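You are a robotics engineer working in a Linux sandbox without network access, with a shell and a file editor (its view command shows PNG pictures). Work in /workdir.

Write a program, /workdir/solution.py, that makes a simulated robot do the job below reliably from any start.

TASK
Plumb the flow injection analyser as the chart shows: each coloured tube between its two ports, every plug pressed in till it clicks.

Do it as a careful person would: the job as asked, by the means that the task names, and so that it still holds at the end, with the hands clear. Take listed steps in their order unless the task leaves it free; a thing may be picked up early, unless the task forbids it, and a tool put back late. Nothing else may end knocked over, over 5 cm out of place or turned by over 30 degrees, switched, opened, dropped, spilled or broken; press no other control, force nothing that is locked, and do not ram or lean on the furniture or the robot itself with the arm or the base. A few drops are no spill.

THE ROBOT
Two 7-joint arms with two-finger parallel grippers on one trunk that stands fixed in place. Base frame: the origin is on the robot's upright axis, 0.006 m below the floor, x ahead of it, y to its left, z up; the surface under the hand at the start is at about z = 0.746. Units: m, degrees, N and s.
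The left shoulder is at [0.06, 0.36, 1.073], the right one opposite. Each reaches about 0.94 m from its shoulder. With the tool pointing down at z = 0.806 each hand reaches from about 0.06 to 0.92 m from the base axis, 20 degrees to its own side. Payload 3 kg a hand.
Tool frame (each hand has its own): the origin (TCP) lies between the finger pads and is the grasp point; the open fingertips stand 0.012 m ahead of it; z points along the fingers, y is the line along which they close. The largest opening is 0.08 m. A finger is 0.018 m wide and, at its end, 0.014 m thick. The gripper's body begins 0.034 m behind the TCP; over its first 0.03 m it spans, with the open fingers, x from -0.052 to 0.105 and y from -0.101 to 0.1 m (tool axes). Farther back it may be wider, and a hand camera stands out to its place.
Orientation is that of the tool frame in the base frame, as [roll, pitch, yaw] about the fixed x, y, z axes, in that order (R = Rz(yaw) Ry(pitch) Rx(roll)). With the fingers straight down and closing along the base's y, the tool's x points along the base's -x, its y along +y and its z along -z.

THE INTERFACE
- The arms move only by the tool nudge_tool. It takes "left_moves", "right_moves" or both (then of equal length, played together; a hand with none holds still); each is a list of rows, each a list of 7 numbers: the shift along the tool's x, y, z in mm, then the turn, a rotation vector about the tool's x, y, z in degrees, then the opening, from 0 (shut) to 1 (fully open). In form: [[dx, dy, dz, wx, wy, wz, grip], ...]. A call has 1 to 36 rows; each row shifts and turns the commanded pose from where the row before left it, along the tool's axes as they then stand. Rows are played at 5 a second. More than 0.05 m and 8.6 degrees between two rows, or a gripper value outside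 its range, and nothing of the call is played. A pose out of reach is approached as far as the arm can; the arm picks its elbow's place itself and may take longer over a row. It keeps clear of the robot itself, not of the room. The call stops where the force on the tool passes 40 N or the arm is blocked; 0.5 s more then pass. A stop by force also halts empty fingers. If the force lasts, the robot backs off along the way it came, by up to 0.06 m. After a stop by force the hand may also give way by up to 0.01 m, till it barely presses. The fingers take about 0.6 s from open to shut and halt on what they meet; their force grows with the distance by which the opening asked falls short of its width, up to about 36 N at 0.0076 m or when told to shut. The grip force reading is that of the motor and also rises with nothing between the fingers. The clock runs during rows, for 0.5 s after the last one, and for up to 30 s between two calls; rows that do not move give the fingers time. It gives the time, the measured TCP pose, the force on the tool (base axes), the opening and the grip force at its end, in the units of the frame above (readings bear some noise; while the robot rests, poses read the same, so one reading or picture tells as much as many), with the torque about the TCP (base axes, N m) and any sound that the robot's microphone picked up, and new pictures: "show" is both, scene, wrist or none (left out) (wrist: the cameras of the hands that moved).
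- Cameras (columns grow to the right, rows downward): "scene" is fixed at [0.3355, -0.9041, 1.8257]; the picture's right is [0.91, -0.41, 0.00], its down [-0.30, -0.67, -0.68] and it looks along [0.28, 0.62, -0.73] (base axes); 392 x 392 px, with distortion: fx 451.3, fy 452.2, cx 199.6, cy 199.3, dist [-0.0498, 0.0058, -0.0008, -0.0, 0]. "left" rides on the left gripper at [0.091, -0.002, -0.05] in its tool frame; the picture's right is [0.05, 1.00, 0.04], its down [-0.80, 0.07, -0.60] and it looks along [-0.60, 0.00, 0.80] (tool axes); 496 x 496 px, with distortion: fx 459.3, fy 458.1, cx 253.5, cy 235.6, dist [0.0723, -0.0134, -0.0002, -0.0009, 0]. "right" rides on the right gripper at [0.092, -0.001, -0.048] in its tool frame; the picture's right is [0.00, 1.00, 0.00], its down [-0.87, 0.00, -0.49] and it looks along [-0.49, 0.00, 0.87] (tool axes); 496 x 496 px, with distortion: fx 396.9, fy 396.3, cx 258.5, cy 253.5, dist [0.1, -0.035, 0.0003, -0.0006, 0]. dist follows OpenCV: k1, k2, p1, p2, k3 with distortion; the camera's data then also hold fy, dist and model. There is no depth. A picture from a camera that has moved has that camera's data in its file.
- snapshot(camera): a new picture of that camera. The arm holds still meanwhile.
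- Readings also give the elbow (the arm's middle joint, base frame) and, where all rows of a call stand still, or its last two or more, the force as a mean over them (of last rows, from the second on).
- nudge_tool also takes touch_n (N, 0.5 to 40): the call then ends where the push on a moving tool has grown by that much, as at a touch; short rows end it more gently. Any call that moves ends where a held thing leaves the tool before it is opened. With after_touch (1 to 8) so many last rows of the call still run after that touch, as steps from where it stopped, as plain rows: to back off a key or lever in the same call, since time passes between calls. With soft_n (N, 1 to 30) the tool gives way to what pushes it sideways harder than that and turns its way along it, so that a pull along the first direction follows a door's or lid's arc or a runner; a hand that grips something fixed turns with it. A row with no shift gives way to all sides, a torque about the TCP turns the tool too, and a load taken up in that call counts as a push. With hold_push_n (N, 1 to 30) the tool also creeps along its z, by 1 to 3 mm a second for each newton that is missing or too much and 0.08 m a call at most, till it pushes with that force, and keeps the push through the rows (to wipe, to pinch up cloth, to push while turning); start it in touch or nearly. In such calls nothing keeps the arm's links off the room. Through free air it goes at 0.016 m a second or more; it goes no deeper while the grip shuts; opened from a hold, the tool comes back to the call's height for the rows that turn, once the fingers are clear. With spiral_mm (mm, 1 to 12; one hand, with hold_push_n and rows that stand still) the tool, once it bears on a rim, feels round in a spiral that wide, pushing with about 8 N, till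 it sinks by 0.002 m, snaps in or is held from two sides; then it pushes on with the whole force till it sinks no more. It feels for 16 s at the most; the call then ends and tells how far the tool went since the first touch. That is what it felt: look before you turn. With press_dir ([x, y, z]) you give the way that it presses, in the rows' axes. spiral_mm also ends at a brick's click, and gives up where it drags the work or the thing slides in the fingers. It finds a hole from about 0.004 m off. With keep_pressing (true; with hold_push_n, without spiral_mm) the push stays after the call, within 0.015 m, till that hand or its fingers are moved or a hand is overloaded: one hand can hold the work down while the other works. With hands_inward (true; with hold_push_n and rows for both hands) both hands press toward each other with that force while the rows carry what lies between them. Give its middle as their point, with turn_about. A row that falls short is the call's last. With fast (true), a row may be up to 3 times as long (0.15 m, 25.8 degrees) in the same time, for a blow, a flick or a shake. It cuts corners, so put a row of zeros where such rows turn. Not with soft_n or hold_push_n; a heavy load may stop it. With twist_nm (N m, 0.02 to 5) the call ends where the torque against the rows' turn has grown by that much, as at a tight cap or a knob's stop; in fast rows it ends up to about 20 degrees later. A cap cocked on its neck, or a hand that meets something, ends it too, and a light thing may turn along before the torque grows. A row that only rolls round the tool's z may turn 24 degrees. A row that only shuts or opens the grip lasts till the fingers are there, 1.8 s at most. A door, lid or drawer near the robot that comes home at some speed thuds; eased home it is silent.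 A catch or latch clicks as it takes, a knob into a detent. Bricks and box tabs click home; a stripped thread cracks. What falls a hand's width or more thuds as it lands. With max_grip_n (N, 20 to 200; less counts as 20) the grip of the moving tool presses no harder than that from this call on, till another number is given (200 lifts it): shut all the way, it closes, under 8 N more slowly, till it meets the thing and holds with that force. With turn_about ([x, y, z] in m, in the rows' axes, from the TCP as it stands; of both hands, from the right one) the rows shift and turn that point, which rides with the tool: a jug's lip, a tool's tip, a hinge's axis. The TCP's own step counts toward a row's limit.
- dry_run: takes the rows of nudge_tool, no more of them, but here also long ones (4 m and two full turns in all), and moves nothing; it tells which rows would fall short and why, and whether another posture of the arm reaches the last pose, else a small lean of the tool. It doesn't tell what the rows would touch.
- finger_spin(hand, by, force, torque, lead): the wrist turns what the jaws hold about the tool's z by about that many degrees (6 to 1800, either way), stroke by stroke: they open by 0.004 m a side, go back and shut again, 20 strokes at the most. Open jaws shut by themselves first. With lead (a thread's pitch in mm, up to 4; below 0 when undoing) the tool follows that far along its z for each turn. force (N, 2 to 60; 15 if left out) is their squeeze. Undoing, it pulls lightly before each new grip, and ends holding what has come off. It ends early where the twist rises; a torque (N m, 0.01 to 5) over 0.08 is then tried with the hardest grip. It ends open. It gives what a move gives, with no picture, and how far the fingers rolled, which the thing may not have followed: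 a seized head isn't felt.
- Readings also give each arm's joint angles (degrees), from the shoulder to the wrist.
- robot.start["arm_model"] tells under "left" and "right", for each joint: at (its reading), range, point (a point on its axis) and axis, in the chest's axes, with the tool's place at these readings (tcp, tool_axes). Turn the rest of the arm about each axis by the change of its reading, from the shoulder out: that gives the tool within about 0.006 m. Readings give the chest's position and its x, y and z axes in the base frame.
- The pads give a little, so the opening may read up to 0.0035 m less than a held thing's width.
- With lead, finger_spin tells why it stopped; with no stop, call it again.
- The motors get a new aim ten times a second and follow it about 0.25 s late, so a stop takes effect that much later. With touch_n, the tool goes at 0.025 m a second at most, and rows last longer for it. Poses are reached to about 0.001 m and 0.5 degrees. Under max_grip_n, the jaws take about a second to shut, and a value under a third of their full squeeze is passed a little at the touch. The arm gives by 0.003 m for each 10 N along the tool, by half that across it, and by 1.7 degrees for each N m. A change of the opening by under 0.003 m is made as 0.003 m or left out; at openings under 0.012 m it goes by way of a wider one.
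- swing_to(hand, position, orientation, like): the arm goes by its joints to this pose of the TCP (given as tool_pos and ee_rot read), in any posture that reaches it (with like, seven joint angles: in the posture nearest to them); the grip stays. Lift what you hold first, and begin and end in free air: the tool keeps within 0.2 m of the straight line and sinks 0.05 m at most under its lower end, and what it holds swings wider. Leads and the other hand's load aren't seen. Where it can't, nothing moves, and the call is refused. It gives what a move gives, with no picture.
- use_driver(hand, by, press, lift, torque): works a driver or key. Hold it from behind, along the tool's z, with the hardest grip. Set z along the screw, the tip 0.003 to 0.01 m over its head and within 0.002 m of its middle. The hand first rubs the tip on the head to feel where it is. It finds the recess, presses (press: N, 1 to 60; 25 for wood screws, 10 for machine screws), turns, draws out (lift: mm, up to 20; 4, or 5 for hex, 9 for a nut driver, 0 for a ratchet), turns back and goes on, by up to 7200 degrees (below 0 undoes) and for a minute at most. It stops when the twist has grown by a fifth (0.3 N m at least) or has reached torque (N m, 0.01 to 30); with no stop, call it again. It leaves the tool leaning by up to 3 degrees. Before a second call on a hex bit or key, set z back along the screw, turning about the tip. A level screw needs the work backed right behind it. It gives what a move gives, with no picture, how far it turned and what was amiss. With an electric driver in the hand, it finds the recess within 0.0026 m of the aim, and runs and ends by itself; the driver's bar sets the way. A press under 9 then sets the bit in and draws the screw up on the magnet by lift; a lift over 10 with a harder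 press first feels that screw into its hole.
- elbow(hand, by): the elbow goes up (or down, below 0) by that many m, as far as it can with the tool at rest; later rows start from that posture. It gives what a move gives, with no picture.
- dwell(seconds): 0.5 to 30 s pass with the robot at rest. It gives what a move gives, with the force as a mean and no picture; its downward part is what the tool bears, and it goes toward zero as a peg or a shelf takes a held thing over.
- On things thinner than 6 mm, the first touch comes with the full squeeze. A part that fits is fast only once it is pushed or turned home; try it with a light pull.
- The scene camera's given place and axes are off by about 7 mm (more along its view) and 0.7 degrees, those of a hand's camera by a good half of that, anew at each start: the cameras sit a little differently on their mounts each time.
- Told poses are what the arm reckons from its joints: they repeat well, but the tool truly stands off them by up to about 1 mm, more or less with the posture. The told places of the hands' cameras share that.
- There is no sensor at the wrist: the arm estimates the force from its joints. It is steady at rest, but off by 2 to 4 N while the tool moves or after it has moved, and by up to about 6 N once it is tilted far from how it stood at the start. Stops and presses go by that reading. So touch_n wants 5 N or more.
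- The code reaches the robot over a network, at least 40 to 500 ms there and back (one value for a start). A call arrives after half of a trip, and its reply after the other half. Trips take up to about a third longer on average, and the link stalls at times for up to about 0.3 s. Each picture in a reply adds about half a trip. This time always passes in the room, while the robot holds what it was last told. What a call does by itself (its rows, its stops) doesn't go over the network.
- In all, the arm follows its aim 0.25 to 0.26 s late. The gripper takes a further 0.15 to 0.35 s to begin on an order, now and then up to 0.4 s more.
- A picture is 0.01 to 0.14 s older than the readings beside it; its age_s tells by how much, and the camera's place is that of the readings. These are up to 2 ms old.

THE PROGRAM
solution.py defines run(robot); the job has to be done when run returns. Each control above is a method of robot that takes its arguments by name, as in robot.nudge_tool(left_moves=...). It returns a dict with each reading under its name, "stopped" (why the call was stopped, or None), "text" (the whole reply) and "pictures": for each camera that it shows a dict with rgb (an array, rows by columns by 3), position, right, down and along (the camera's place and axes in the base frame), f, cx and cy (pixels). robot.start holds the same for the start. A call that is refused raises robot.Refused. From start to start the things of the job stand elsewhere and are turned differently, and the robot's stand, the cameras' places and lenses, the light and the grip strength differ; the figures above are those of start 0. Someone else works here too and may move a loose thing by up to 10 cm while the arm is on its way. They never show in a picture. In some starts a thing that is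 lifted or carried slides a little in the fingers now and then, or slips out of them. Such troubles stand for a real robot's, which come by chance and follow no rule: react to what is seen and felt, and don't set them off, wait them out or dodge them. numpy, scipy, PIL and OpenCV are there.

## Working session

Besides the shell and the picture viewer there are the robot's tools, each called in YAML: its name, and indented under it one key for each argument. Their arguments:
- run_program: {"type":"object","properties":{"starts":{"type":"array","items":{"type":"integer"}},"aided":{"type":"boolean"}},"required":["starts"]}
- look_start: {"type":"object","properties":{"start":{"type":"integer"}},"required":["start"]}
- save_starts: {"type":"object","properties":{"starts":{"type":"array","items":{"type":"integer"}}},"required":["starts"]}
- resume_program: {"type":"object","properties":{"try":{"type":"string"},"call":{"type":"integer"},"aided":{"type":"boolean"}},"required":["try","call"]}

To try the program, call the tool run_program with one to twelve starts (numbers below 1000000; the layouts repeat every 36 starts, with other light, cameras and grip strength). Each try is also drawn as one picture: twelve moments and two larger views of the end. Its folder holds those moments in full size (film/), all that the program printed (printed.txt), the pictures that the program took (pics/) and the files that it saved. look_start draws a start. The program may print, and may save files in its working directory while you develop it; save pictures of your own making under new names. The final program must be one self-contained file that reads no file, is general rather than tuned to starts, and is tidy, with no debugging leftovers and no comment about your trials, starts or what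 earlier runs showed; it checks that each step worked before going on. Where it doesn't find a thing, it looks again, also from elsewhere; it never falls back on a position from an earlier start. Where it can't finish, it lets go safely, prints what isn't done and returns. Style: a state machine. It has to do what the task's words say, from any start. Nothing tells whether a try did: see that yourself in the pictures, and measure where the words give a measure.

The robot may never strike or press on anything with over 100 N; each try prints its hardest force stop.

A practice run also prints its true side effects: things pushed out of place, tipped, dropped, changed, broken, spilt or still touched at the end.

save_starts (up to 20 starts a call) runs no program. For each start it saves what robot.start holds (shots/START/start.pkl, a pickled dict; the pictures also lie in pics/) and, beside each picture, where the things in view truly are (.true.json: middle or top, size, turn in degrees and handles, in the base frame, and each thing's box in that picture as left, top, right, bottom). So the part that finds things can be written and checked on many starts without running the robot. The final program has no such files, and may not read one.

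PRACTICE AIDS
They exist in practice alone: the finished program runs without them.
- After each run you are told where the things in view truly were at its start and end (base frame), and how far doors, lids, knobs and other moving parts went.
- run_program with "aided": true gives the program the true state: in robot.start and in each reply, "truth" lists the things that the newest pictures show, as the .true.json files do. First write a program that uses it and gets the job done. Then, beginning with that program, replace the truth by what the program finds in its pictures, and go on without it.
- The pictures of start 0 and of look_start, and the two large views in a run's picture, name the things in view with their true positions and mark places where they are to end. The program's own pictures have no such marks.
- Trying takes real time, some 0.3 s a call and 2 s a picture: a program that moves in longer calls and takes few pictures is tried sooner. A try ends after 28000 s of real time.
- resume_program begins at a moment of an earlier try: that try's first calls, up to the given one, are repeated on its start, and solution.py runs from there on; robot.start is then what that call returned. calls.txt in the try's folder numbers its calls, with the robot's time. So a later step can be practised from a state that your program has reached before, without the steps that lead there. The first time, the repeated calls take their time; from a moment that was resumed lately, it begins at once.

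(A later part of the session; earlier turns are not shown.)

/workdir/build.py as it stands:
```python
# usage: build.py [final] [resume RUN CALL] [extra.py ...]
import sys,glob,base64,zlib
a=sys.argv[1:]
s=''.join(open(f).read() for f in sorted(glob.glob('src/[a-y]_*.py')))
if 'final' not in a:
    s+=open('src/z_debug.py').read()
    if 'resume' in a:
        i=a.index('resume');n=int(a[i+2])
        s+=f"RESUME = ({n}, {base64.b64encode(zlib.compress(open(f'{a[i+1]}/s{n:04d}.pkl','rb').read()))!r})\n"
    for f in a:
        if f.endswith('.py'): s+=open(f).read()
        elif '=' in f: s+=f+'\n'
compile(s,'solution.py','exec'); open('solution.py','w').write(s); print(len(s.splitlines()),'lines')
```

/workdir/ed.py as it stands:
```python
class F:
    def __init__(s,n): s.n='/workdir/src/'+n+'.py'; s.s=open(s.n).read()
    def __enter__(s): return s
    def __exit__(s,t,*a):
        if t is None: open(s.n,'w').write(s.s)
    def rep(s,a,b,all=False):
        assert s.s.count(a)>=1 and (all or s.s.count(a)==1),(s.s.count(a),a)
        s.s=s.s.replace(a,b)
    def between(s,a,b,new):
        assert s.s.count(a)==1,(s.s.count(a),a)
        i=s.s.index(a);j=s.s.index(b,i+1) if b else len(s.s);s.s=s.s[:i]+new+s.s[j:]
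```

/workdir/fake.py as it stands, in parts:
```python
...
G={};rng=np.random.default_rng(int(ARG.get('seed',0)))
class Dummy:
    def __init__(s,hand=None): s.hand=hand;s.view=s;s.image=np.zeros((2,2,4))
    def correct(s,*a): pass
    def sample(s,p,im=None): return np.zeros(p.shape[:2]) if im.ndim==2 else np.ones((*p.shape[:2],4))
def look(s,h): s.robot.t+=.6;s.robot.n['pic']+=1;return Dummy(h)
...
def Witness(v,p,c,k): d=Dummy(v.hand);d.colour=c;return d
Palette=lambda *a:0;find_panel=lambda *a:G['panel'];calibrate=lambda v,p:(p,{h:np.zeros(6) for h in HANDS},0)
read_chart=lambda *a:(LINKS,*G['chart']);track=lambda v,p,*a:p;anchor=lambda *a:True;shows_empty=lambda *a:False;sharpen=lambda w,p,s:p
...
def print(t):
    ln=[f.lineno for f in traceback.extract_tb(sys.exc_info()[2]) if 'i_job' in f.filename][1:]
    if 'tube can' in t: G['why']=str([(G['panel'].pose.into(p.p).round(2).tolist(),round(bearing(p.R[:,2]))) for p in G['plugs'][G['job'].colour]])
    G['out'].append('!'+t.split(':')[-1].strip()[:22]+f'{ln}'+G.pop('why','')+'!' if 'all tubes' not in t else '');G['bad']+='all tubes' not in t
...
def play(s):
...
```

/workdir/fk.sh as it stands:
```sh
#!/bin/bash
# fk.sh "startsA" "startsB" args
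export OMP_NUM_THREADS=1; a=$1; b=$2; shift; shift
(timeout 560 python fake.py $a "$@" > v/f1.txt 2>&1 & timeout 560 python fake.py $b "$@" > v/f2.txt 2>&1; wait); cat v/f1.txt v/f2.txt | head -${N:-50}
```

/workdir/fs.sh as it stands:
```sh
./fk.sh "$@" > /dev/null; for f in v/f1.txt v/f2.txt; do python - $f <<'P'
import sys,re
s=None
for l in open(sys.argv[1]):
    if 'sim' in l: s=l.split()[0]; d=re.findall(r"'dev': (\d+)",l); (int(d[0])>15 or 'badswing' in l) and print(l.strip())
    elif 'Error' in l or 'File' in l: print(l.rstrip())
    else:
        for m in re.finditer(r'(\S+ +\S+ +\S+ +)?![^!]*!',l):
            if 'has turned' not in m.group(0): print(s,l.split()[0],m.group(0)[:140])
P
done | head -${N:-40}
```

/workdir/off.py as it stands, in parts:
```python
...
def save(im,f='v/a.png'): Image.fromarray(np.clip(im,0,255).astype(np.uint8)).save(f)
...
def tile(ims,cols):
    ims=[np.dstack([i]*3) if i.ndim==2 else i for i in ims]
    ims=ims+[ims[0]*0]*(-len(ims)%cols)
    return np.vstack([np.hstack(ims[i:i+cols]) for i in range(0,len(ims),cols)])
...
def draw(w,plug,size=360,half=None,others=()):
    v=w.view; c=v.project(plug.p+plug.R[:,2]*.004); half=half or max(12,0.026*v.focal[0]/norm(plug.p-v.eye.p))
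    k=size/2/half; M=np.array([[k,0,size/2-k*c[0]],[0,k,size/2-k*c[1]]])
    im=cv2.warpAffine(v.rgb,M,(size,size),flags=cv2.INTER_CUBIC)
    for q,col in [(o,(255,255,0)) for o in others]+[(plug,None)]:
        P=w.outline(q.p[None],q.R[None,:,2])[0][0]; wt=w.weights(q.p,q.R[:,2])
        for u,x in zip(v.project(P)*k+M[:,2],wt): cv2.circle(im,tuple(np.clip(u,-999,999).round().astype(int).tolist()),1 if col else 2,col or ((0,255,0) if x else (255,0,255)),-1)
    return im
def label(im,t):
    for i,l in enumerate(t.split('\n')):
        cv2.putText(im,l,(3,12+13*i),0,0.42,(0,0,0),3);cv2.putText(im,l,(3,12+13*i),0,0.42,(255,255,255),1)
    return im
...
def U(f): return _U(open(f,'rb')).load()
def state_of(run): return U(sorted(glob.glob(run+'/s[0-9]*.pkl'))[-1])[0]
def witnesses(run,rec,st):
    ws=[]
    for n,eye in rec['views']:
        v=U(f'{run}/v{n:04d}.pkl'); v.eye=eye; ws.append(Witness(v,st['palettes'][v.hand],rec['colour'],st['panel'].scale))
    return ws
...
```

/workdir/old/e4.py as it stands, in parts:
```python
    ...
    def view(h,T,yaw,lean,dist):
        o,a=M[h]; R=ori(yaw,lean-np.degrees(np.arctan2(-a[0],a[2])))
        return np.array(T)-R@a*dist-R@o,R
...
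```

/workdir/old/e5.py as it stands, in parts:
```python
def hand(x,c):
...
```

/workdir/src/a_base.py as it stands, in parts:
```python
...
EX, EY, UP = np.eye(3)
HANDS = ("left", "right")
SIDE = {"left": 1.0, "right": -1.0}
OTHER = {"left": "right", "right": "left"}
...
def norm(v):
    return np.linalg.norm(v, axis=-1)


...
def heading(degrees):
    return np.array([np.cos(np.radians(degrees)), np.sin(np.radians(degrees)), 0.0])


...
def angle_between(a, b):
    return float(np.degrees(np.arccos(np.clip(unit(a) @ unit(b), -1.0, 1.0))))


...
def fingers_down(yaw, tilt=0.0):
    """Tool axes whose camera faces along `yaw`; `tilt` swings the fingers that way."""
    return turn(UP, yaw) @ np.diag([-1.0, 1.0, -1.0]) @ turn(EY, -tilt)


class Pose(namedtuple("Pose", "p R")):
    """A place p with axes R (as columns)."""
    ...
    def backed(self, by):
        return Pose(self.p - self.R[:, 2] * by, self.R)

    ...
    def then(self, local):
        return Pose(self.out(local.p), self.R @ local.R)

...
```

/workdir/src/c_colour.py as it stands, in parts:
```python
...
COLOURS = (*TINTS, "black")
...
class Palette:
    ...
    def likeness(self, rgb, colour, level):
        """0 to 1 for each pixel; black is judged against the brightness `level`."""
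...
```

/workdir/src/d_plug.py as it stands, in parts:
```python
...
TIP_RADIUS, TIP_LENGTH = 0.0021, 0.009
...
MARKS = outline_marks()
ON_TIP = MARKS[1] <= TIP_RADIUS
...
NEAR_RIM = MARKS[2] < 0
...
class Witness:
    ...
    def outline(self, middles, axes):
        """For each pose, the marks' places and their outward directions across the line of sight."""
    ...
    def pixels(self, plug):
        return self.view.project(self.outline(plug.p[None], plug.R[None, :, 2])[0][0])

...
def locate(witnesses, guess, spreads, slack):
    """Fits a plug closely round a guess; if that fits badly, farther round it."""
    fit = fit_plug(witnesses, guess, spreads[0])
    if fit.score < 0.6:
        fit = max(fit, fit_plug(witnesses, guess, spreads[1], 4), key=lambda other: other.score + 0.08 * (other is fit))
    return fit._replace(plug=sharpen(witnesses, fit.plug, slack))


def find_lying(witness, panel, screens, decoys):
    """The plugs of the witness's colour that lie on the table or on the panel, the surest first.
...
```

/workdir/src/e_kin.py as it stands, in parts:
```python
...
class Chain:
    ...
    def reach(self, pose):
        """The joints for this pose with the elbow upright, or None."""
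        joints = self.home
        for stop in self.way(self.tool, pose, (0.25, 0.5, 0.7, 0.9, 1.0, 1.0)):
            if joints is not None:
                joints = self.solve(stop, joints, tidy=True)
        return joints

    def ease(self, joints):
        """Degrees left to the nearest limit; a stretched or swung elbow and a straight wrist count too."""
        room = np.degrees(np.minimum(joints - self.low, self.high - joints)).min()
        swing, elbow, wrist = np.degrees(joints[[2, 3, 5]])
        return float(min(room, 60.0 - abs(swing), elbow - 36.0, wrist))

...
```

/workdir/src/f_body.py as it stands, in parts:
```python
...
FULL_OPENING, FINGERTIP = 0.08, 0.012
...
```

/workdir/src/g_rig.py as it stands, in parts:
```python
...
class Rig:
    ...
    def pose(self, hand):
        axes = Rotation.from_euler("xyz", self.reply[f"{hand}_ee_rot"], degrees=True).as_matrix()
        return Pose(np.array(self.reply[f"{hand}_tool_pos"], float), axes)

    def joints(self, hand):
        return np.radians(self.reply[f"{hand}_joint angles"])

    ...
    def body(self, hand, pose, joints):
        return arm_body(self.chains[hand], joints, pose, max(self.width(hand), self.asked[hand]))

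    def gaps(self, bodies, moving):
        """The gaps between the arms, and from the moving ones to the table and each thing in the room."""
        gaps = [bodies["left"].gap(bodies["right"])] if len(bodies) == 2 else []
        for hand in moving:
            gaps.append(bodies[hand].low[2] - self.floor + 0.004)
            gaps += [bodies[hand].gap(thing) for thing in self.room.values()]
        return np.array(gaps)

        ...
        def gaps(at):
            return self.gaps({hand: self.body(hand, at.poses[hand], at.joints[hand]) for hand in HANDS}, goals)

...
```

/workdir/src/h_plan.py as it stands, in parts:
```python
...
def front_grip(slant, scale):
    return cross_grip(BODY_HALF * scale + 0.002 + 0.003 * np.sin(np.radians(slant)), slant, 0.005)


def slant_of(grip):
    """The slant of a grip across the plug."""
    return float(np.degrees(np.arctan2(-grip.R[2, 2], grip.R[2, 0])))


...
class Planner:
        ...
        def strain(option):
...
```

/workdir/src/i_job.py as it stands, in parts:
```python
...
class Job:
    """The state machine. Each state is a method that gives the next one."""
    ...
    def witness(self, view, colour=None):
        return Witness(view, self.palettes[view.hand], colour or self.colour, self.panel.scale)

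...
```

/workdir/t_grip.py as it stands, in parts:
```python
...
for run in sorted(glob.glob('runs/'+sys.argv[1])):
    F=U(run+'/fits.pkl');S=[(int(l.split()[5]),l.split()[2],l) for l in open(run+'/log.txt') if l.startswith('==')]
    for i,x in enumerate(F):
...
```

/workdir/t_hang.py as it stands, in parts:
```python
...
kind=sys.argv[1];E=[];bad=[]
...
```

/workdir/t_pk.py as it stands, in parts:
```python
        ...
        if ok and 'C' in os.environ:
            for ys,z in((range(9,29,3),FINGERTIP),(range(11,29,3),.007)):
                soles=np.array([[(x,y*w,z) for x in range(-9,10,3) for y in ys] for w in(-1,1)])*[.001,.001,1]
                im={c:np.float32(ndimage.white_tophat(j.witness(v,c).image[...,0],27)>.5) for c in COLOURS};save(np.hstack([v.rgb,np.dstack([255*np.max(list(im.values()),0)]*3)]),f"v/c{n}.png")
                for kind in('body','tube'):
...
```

View /workdir/v/a.png

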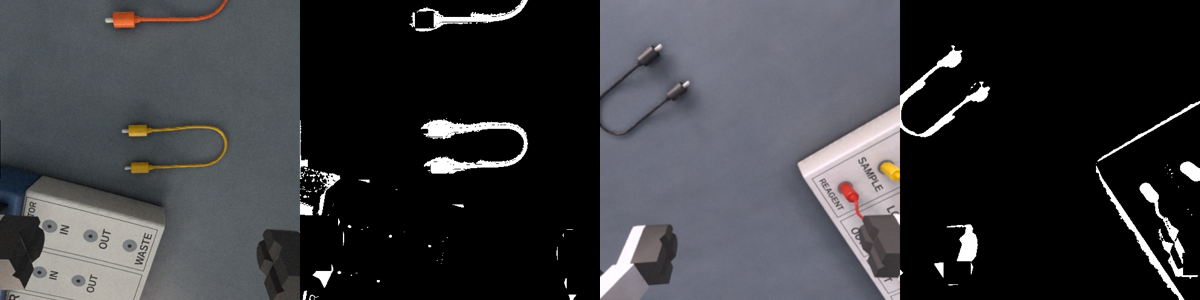

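```bash
cd /workdir && export OMP_NUM_THREADS=1 && python - <<'E'
from ed import F
with F('i_job') as f:
    f.rep('''        clutter = np.max([self.witness(far.view, colour).image[..., 0] for colour in COLOURS], axis=0)
        soles = np.array([[(x, y * way, FINGERTIP) for x in range(-9, 10, 3) for y in range(9, 29, 3)]
                          for way in (-1, 1)]) * [0.001, 0.001, 1]
''','''        clutter = np.max([self.palettes[hand].likeness(far.rgb, colour, 0.65 * np.median(far.rgb))
                          for colour in COLOURS], axis=0)
        soles = np.array([[(x, y * way, 7) for x in range(-9, 10, 3) for y in range(11, 29, 3)]
                          for way in (-1, 1)]) / 1000
''')
    f.rep("places += [(2.0 + count / 25,","places += [(2.5 + count / 25,")
    f.rep("places, (0, 10, -15, -30), (0, 180), (0, -20, 20)):","places, (0, 10, -15, 20, -30, -42), (0, 180), (0, -18, 18, -36, 36)):")
    f.rep("cost += abs(slant) / 30 + way / 360 + abs(skew) / 25\n                yield cost,",
          "cost += (slant / 25) ** 2 + way / 360 + (skew / 22) ** (2 if kind == \"tube\" else 4)\n                yield cost,")
E
sed -i 's/im={c:np.float32(ndimage.white_tophat(j.witness(v,c).image\[...,0\],27)>.5) for c in COLOURS}/im={c:j.palettes[v.hand].likeness(far.rgb,c,.65*np.median(far.rgb)) for c in COLOURS}/; s/(range(9,29,3),FINGERTIP),(range(11,29,3),.007)/(range(11,29,3),.007),/' t_pk.py; C=1 python t_pk.py 014s1:30 014s16:31 014s22:29 014s0:603 014s22:270 | grep -v "{} \[\]" | cut -c1-150;  ./fs.sh "0 1 2 7 9 15 101 116 122" "3 5 6 16 20 22 100 103 109"
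```

```text
014s1:30 pick right 1218 {'tube': 51} [(4.7, 'tube', 20), (5.3, 'tube', 20), (5.3, 'tube', 20)] 7
    tube {'orange': 0.6, 'yellow': 0.0, 'black': 0.3}
014s16:31 pick right 1218 {'body': 11, 'tube': 164} [(2.5, 'body', -15), (2.7, 'body', -160), (3.2, 'body', -160)] 7
    body {'black': 0.1}    tube {}
014s22:29 pick right 1218 {'body': 32, 'tube': 632} [(2.4, 'body', -15), (2.7, 'body', -160), (2.7, 'body', -170)] 6
    body {}    tube {}
014s0:603 pick left 1218 {'body': 55, 'tube': 753} [(1.9, 'body', -15), (1.9, 'body', -15), (2.2, 'body', -170)] 3
    body {}    tube {}
014s22:270 pick right 1218 {'front': 8, 'body': 39, 'tube': 679} [(2.0, 'front', 5), (2.0, 'front', 0), (2.1, 'body', 0)] 6
    body {}    tube {}
  File "/workdir/fake.py", line 109, in play
  File "/workdir/src/i_job.py", line 27, in run
  File "/workdir/fake.py", line 96, in step
  File "/workdir/src/i_job.py", line 33, in step
  File "/workdir/src/i_job.py", line 347, in pick
AttributeError: 'int' object has no attribute 'likeness'
  File "/workdir/fake.py", line 109, in play
  File "/workdir/src/i_job.py", line 27, in run
  File "/workdir/fake.py", line 96, in step
  File "/workdir/src/i_job.py", line 33, in step
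  File "/workdir/src/i_job.py", line 347, in pick
AttributeError: 'int' object has no attribute 'likeness'
  File "/workdir/fake.py", line 109, in play
  File "/workdir/src/i_job.py", line 27, in run
  File "/workdir/fake.py", line 96, in step
  File "/workdir/src/i_job.py", line 33, in step
  File "/workdir/src/i_job.py", line 347, in pick
AttributeError: 'int' object has no attribute 'likeness'
  File "/workdir/fake.py", line 109, in play
  File "/workdir/src/i_job.py", line 27, in run
  File "/workdir/fake.py", line 96, in step
  File "/workdir/src/i_job.py", line 33, in step
  File "/workdir/src/i_job.py", line 347, in pick
AttributeError: 'int' object has no attribute 'likeness'
  File "/workdir/fake.py", line 109, in play
  File "/workdir/src/i_job.py", line 27, in run
  File "/workdir/fake.py", line 96, in step
  File "/workdir/src/i_job.py", line 33, in step
  File "/workdir/src/i_job.py", line 347, in pick
AttributeError: 'int' object has no attribute 'likeness'
  File "/workdir/fake.py", line 109, in play
  File "/workdir/src/i_job.py", line 27, in run
  File "/workdir/fake.py", line 96, in step
  File "/workdir/src/i_job.py", line 33, in step
  File "/workdir/src/i_job.py", line 347, in pick
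AttributeError: 'int' object has no attribute 'likeness'
  File "/workdir/fake.py", line 109, in play
  File "/workdir/src/i_job.py", line 27, in run
  File "/workdir/fake.py", line 96, in step
  File "/workdir/src/i_job.py", line 33, in stepException ignored on flushing sys.stdout:
BrokenPipeError: [Errno 32] Broken pipe
```

```bash
cd /workdir && export OMP_NUM_THREADS=1 && sed -i 's/s.image=np.zeros((2,2,4))/s.image=np.zeros((2,2,4));s.rgb=np.ones((2,2,3));s.likeness=lambda *a:np.zeros((2,2))/; s/Palette=lambda \*a:0/Palette=lambda *a:Dummy()/' fake.py && N=14 ./fs.sh "0 1 2 7 9 15 101 116 122" "3 5 6 16 20 22 100 103 109" 2>&1 | cut -c1-200
```

```text
122 blu CA CH CA !the hanging plug can't[414, 439]!
122 blu CH HO CA !the hanging plug can't[414, 439]!
122 blu !the hanging plug can't[414, 439]!
```

```bash
cd /workdir && export OMP_NUM_THREADS=1 && grep -A2 "^122" v/f1.txt | cut -c1-330; cat > t3.py <<'E'
import sys;sys.argv=['x','max=1']
exec(open('fake.py').read().split("if __name__")[0])
_pc=Job.plan_catch
def pc(j,*a):
    try: return _pc(j,*a)
    except Setback:
        h,hang,ready,grip=a;r=j.rig;c=OTHER[h];top=r.pose(h)
        print_=builtins.print
        print_(j.holds[h].kind,h,top.p,'ease',r.chains[h].ease(r.joints(h)),np.degrees(r.joints(h)).round(),r.strain({h:top}),r.strain({c:ready}),r.strain({c:ready.backed(.1)}),hang.p,ready.p);raise
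Job.plan_catch=pc
play(122)
r=G['job'].rig
for h in HANDS:
  s=SIDE[h];c=OTHER[h]
  for x in(.47,.51,.55):
    z=.744+.49
    builtins.print(h,x,'top',[round(r.strain({h:Pose(np.array([x,0,z]),R)}),1) for R in(fingers_down(50*s,-20),fingers_down(-90*s,-5))],'catcher',[round(r.strain({c:Pose(np.array([x,-.03*s,z-hg]),fingers_down(y*s)).then(front_grip(12,.95)).backed(b)}),1) for hg in(.12,.215) for y,b in((115,.13),(85,.12),(85,0))])
E
python t3.py | cut -c1-200
```

```text
122 [ 0.76 -0.04  0.78 -8.08] sim 202 cpu 3 {'call': 63, 'pic': 31, 'dev': 7, 'swing': 9} 
   blu se PK CA CH CA !the hanging plug can't[414, 439]! CA CH HO CA !the hanging plug can't[414, 439]! CA !the hanging plug can't[414, 439]!
rear left [0.55  0.    1.221] ease 44.95920726431535 [ 30.  12.   9.  81.  -6.  91. -51.] 0.0 0.0 0.0 [ 0.5481 -0.0293  1.0386] [ 0.5496 -0.0341  1.0215]
122 [ 0.76 -0.04  0.78 -8.08] sim 174 cpu 3 {'call': 53, 'pic': 27, 'dev': 7, 'swing': 8} 
   blu se PK CA CH CA CH HO CA !the hanging plug can't[414, 439]!
left 0.47 top [0.0, 0.0] catcher [0.0, 0.0, 0.0, 0.0, 0.0, 0.0]
left 0.51 top [0.0, 0.0] catcher [0.0, 0.0, 0.0, 0.0, 0.0, 0.0]
left 0.55 top [0.0, 0.0] catcher [0.0, 0.0, 0.0, 0.0, 0.0, 0.0]
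right 0.47 top [0.0, 0.0] catcher [0.0, 0.0, 0.0, 0.0, 0.0, 0.0]
right 0.51 top [0.0, 0.0] catcher [0.0, 0.0, 0.0, 0.0, 0.0, 0.0]
right 0.55 top [0.0, 0.0] catcher [0.0, 0.0, 0.0, 0.0, 0.0, 0.0]
```

```bash
cd /workdir && export OMP_NUM_THREADS=1 && python - <<'E' | cut -c1-200
import sys;sys.argv=['x','max=1']
exec(open('fake.py').read().split("if __name__")[0])
_pc=Job.plan_catch
def pc(j,*a):
    try: return _pc(j,*a)
    except Setback:
        h,hang,ready,grip=a;r=j.rig;c=OTHER[h];top=r.pose(h)
        P={h:top,c:ready};q={k:r.chains[k].reach(p) for k,p in P.items()}
        builtins.print(r.strain(P),r.gaps({k:r.body(k,P[k],q[k]) for k in P},P).min(),hang.R[:,2],slant_of(grip),j.plan,ready.R[:,2]);raise
Job.plan_catch=pc
play(122)
E
```

```text
0.0 0.03 [ 0.0297 -0.1252 -0.9917] 31.999999999999982 Plan(cost=np.float64(23.32535826746323), fitter='left', helper='right', seats=(Seat(port=(0, 0), yaw=-60.0, slant=14), Seat(port=(1, 0), yaw=6.920
122 [ 0.76 -0.04  0.78 -8.08] sim 174 cpu 3 {'call': 53, 'pic': 27, 'dev': 7, 'swing': 8} 
   blu se PK CA CH CA CH HO CA !the hanging plug can't[414, 439]!
```

```bash
cd /workdir && export OMP_NUM_THREADS=1 && python - <<'E'
from ed import F
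with F('i_job') as f:
    f.rep("easy = heading(100 * SIDE[holder]) - 0.3 * UP","easy = heading(100 * SIDE[holder]) + (ready.R[2, 2] - 0.5) * UP")
    f.rep("if tool.R[2, 2] < 0.3 and angle","if tool.R[2, 2] < ready.R[2, 2] + 0.15 and angle")
E
N=14 ./fs.sh "122 102 107 115 120 105" "22 106 216 222 201 209" 2>&1 | cut -c1-200;  N=24 ./fs.sh "0 1 2 7 9" "3 5 6 16 22" slip=0.06 lean=5 max=12 2>&1 | cut -c1-200
```

```text
201 blu blu se PK !the tube can't be reac[359][([0.2, -0.17, -0.04], 0), ([0.2, -0.12, -0.04], 1)]!
201 blu !the tube can't be reac[359][([0.2, -0.17, -0.04], 0), ([0.2, -0.12, -0.04], 1)]!
201 blu !the tube can't be reac[359][([0.2, -0.17, -0.04], 0), ([0.2, -0.12, -0.04], 1)]!
2 gre CA B1 r1.9 !no straight way[606]<arms18 e[28, 41]><arms-3 e[26, 50]>!
```

```bash
cd /workdir && export OMP_NUM_THREADS=1 && cat > t_reg.py <<'E'
# refit locate/lying records and compare with the recorded fits
exec(open('off.py').read())
import collections
o=collections.defaultdict(list)
for run in sorted(r for a in sys.argv[1:] for r in glob.glob('runs/'+a.replace('s','_start'))):
    F=U(run+'/fits.pkl');S=sorted(int(f[-8:-4]) for f in glob.glob(run+'/s[0-9]*.pkl'))
    for i,x in enumerate(F):
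        if x['kind'] not in('locate','lying'): continue
        st=U(f"{run}/s{max(s for s in S if s<x['views'][0][0]):04d}.pkl")[0];ws=witnesses(run,x,st)
        if x['kind']=='locate': r=locate(ws,x['guess'],x['spread'],x['slack'])
        else: r=min(find_lying(ws[0],st['panel'],[],[]),key=lambda f:norm(f.plug.p-x['fit'].plug.p),default=None)
        n=run[5:].replace('_start','s')+f':{i}'
        if r is None: print(n,'none');continue
        d=1000*norm(r.plug.backed(-.019).p-x['fit'].plug.backed(-.019).p);a=angle_between(r.plug.R[:,2],x['fit'].plug.R[:,2]);k=x['state']+x['kind'][:2]+str(len(ws))
        o[k].append((d,a,r.score-x['fit'].score))
        if d>(.5 if x['state']=='line_up' else 4) or a>8:
            tr=[t for t in ws[0].view.truth or [] if t['name'].startswith(x['colour']+' l')]
            print(n,k,round(d,1),round(a),[(round(1000*min(norm(t['centre']-f.plug.backed(-.0015).p) for t in tr),1),round(f.score,2)) for f in(x['fit'],r) if tr])
for k,v in o.items(): print(k,len(v),np.percentile(v,[50,90,100],axis=0).T.round(2).tolist())
E
(timeout 560 python t_reg.py 014s0 014s7 014s16 > v/h1.txt 2>&1 & timeout 560 python t_reg.py 014s1 014s22 > v/h2.txt 2>&1; wait); cat v/h1.txt v/h2.txt | sed 's/np.float..//g'
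```

```text
014s0:8 hand_overlo1 5.6 13 [((1.8), 0.52), ((2.9), 0.59)]
014s0:22 pickly1 4.7 14 [((0.5), 1.06), ((0.6), 1.07)]
014s0:80 hand_overlo1 5.9 14 []
014s16:20 hand_overlo1 5.7 2 [((4.9), 0.63), ((10.4), 0.63)]
014s16:28 hand_overlo1 17.5 36 [((3.5), 0.5), ((12.3), 0.64)]
014s16:49 hand_overlo1 4.9 28 [((3.9), 0.83), ((8.0), 0.68)]
014s16:54 hand_overlo1 20.1 59 [((2.7), 0.76), ((1.5), 0.73)]
014s7:7 line_uplo2 4.1 16 [((0.9), 0.66), ((0.7), 0.78)]
014s7:33 line_uplo2 0.6 2 [((1.2), 0.54), ((1.2), 0.68)]
014s7:37 pickly1 4.7 14 [((0.6), 1.02), ((0.8), 1.03)]
014s7:49 line_uplo2 2.4 10 [((1.4), 0.63), ((1.3), 0.77)]
014s7:58 hand_overlo1 2.6 8 [((3.1), 0.62), ((1.5), 0.65)]
014s7:61 line_uplo2 1.3 5 [((2.1), 0.62), ((2.0), 0.7)]
014s7:90 hand_overlo1 11.0 3 []
014s7:91 hand_overlo2 14.5 8 []
pickly1 42 [[0.27, 0.65, 4.74], [0.68, 2.04, 14.13], [0.01, 0.06, 0.08]]
picklo2 11 [[0.06, 0.14, 0.5], [0.12, 0.69, 1.07], [0.02, 0.03, 0.05]]
hand_overlo1 40 [[1.56, 5.69, 20.1], [2.41, 12.94, 59.23], [0.06, 0.09, 0.14]]
hand_overlo2 31 [[0.24, 1.28, 14.52], [0.25, 3.14, 8.12], [0.05, 0.09, 0.14]]
line_uplo2 33 [[0.12, 0.59, 4.14], [0.25, 2.35, 16.27], [0.12, 0.16, 0.21]]
014s1:21 line_uplo2 5.4 18 [((1.0), 0.64), ((0.8), 0.69)]
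014s1:60 line_uplo2 0.6 0 [((1.2), 0.69), ((0.7), 0.78)]
014s1:71 line_uplo2 1.6 5 [((82.8), 0.57), ((83.0), 0.82)]
014s1:82 hand_overlo2 6.2 13 []
014s22:18 hand_overlo1 3.0 13 [((6.9), 0.46), ((4.6), 0.52)]
014s22:39 hand_overlo1 2.3 12 [((1.7), 0.8), ((7.2), 0.67)]
014s22:53 line_uplo2 0.9 3 [((1.1), 0.5), ((1.2), 0.58)]
014s22:59 hand_overlo1 6.0 2 [((2.8), 0.86), ((9.2), 0.91)]
014s22:70 line_uplo2 1.1 5 [((1.2), 0.66), ((1.2), 0.76)]
014s22:73 line_uplo2 2.9 11 [((0.8), 0.54), ((4.6), 0.63)]
014s22:84 line_uplo2 2.8 5 [((2.7), 0.53), ((1.7), 0.66)]
014s22:86 hand_overlo1 12.9 17 [((18.3), 0.63), ((5.6), 0.59)]
014s22:87 hand_overlo2 5.6 0 [((8.3), 0.61), ((3.2), 0.66)]
014s22:102 line_uplo2 1.7 0 [((1.9), 0.66), ((1.5), 0.76)]
014s22:112 hand_overlo1 17.5 6 []
014s22:113 hand_overlo2 21.2 13 []
pickly1 30 [[0.21, 0.44, 0.67], [0.63, 1.24, 1.87], [0.01, 0.04, 0.07]]
hand_overlo1 35 [[1.42, 3.15, 17.47], [1.95, 6.35, 17.38], [0.07, 0.11, 0.11]]
hand_overlo2 28 [[0.4, 2.69, 21.24], [0.2, 2.87, 13.34], [0.07, 0.1, 0.1]]
line_uplo2 35 [[0.13, 1.67, 5.41], [0.24, 5.19, 17.84], [0.08, 0.13, 0.25]]
picklo2 7 [[0.04, 1.42, 2.19], [0.13, 2.93, 4.53], [0.01, 0.05, 0.05]]
```

```bash
cd /workdir && export OMP_NUM_THREADS=1 && cat > mr.py <<'E'
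# mr.py size cols run:fit ...: refit; recorded fit in yellow
exec(open('off.py').read())
sz,cols=int(sys.argv[1]),int(sys.argv[2]);ims=[]
for a in sys.argv[3:]:
    if ':' in a: r,a=a.split(':'); run='runs/'+r.replace('s','_start');F=U(run+'/fits.pkl');st=state_of(run)
    x=F[int(a)];ws=witnesses(run,x,st);f=locate(ws,x['guess'],x['spread'],x['slack'])
    for w,sc in zip(ws,f.scores): ims.append(label(draw(w,f.plug,sz,None,[x['fit'].plug]),f"{r}:{a} v{w.view.n}{w.view.hand[0]} {sc:.2f}"))
save(tile(ims,cols))
E
python mr.py 230 6 014s7:7 49 61 014s1:21 71 014s22:70 73 84 102; for s in 1 2 7 22; do grep -E "draw_back|locate v\[[0-9]+, " runs/014_start$s/log.txt | grep -B1 draw_back | grep -o "fit[0-9]*" | tr '\n' ' '; echo; done
```

```text
fit71 
fit22 
fit60 
fit52 fit73 fit84 fit110 
```

View /workdir/v/a.png

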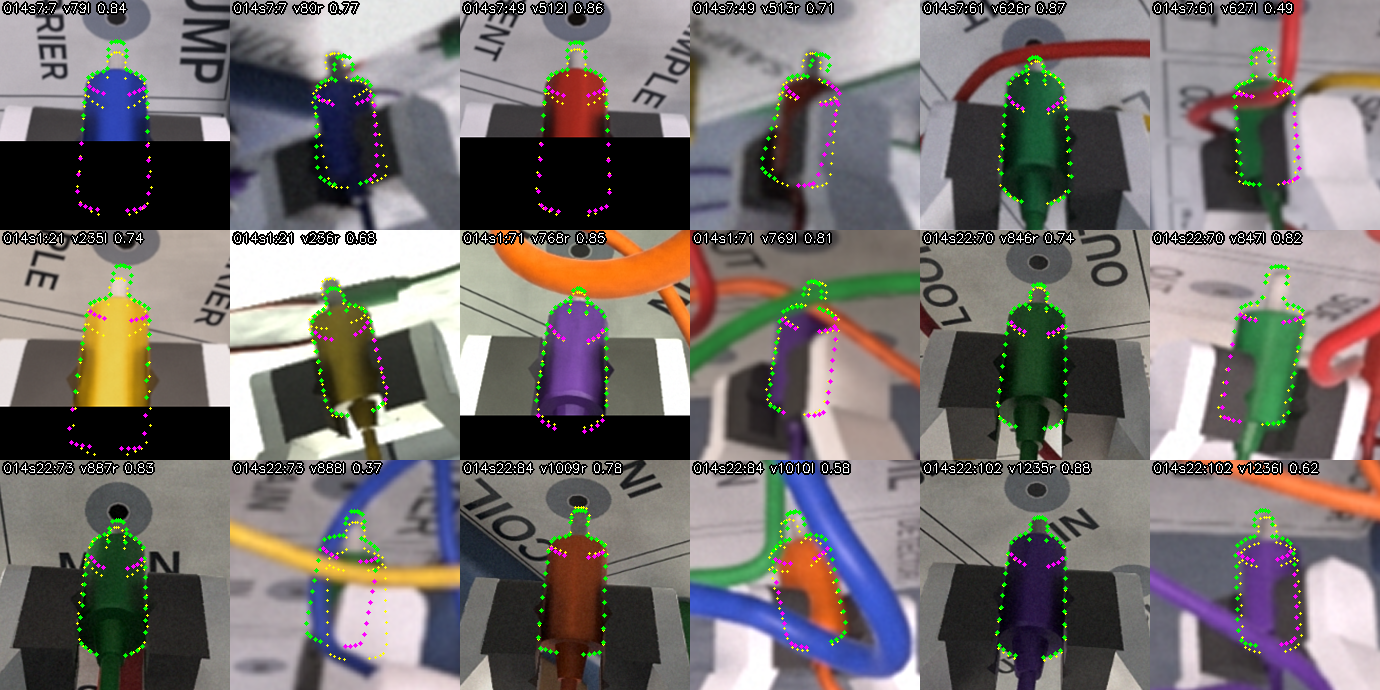

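```bash
cd /workdir && export OMP_NUM_THREADS=1 && python - <<'E'
from ed import F
with F('d_plug') as f:
    f.rep('''    marks += [(t, radius, -a, end) for t, radius, a, end in marks if end == 1 and radius > TIP_RADIUS]
''','')
    f.between('''# Seen at a flat angle''','''class Witness:''','''FRONT_RIM = (MARKS[3] == 1) & ~ON_TIP


''')
    f.rep('''    def outline(self, middles, axes):''','''    def outline(self, middles, axes, marks=MARKS):''')
    f.rep("along, radius, angle, end = MARKS[:, :, None]","along, radius, angle, end = marks[:, :, None]")
    f.rep(" * np.where(angle < 0, -1, 1)","")
    f.rep(" & ~NEAR_RIM","")
    f.between('''    def judge(self, middles, axes, blur):
        """For each''','''    def pixels(self''','''    def across(self, places, outward, blur, rim=0.0, on_tip=ON_TIP):
        """The likeness inside and outside each mark, and how brightness and tint change across it."""
        blur = max(blur, 1.3 * norm(places[0, 0] - self.view.eye.p) / self.view.focal[0])
        inner, outer = (self.view.sample(places + outward * np.where(on_tip, way * min(blur, 0.0016), by)[:, None],
                                         self.image) for way, by in ((-1, -blur - rim), (1, blur)))
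        change = outer[..., 1:] - inner[..., 1:]
        contrast = change.mean(-1)
        return inner, outer, contrast, 2 * norm(change - contrast[..., None])

    def judge(self, middles, axes, blur):
        """For each pose and mark, how much the picture changes across the outline as it should."""
        inner, outer, contrast, tint = self.across(*self.outline(middles, axes), blur)
        body = inner[..., 0] - outer[..., 0]
        tip = (1 - inner[..., 0]) * np.maximum(np.tanh(np.abs(contrast) / 0.35), outer[..., 0])
        if self.black:
            body = np.tanh((np.maximum(contrast, -0.5 * contrast) + tint) / 0.35) * (0.3 + 0.7 * inner[..., 0])
            light = inner[..., 1:].mean(-1)
            paler = np.clip((light - light[:, ~ON_TIP].mean(1, keepdims=True) - 0.15) / 0.45, 0, 1)
            tip = paler * np.tanh(np.abs(contrast) / 0.25) * 1.3 - 0.3
        return np.where(ON_TIP, tip, body)

''')
    f.rep('''def fit_plug(witnesses''','''class AirWitness(Witness):
    """For a hanging plug, whose gloss mirrors the floor: the colour may end at the front face's near rim."""

    def judge(self, middles, axes, blur):
        if self.black:
            return super().judge(middles, axes, blur)

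        def body(inner, outer, contrast, tint):
            edge = np.tanh((np.maximum(contrast, -0.5 * contrast) + tint) / 0.35)
            return 0.7 * inner[..., 0] + 0.3 * edge * np.tanh(4 * inner[..., 0]) - 1.1 * outer[..., 0]

        inner, outer, contrast, tint = self.across(*self.outline(middles, axes), blur, 0.0005)
        tip = (1 - inner[..., 0]) * np.maximum(np.tanh((np.abs(contrast) + tint) / 0.25), 0.8 * outer[..., 0])
        scores = np.where(ON_TIP, tip, body(inner, outer, contrast, tint))
        near_rim, inward = self.outline(middles, axes, MARKS[:, FRONT_RIM] * np.c_[[1, 1, -1, 1]])
        mirrored = body(*self.across(near_rim, -inward, blur, 0.0005, ON_TIP[FRONT_RIM]))
        scores[:, FRONT_RIM] = np.maximum(scores[:, FRONT_RIM], 0.9 * mirrored)
        return scores


def fit_plug(witnesses''')
with F('i_job') as f:
    f.rep('''    def witness(self, view, colour=None):
        return Witness(''','''    def witness(self, view, colour=None, kind=Witness):
        return kind(''')
    f.rep("self.witness(rig.look(catcher))","self.witness(rig.look(catcher), kind=AirWitness)",True)
    f.rep("self.witness(self.rig.look(hand))","self.witness(self.rig.look(hand), kind=AirWitness)")
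E
sed -i "s/ws.append(Witness(v,/ws.append((AirWitness if rec['kind'] in('hang','swung') else Witness)(v,/" off.py; sed -i 's/^Palette=lambda/AirWitness=Witness;Job.witness=lambda j,v,colour=None,kind=0:Witness(v,0,colour or j.colour,0);Palette=lambda/' fake.py
(timeout 560 python t_reg.py 014s7 > v/h1.txt 2>&1 & timeout 560 python t_hang.py hang 014s16 > v/h2.txt 2>&1; wait); cat v/h1.txt v/h2.txt | sed 's/np.float..//g'; python fake.py 0; python build.py "STOP=lambda j,n: time.time()-T0>9000 or D.get('n',0)>20"; cp -r src old/src_015
```

```text
014s7:90 hand_overlo1 9.1 2 []
pickly1 22 [[0.04, 0.08, 0.1], [0.14, 0.2, 0.27], [0.0, 0.0, 0.0]]
picklo2 6 [[0.1, 0.2, 0.2], [0.14, 0.3, 0.33], [0.0, 0.0, 0.0]]
hand_overlo1 16 [[0.28, 0.42, 9.13], [0.44, 0.91, 2.09], [-0.0, 0.0, 0.0]]
hand_overlo2 12 [[0.13, 0.28, 0.28], [0.15, 0.43, 0.45], [-0.0, 0.0, 0.01]]
line_uplo2 13 [[0.04, 0.24, 0.44], [0.12, 0.26, 1.39], [-0.0, 0.0, 0.0]]
014s16:13 blu [-1.  4.  3.] 1 20 [0.79 0.74] | 014s16:17 blu [1. 3. 3.] 2 33 [0.82 0.81] | 
 14 [[0.76, 1.27, 3.68, 5.2], [0.09, 1.66, 3.36, 4.95], [0.75, 0.83, 0.93, 0.95], [0.71, 0.81, 0.93, 0.94]]
0 [  0.67  -0.04   0.79 -19.2 ] sim 1310 cpu 13 {'call': 630, 'pic': 145, 'dev': 7, 'swing': 40}
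2101 lines
```

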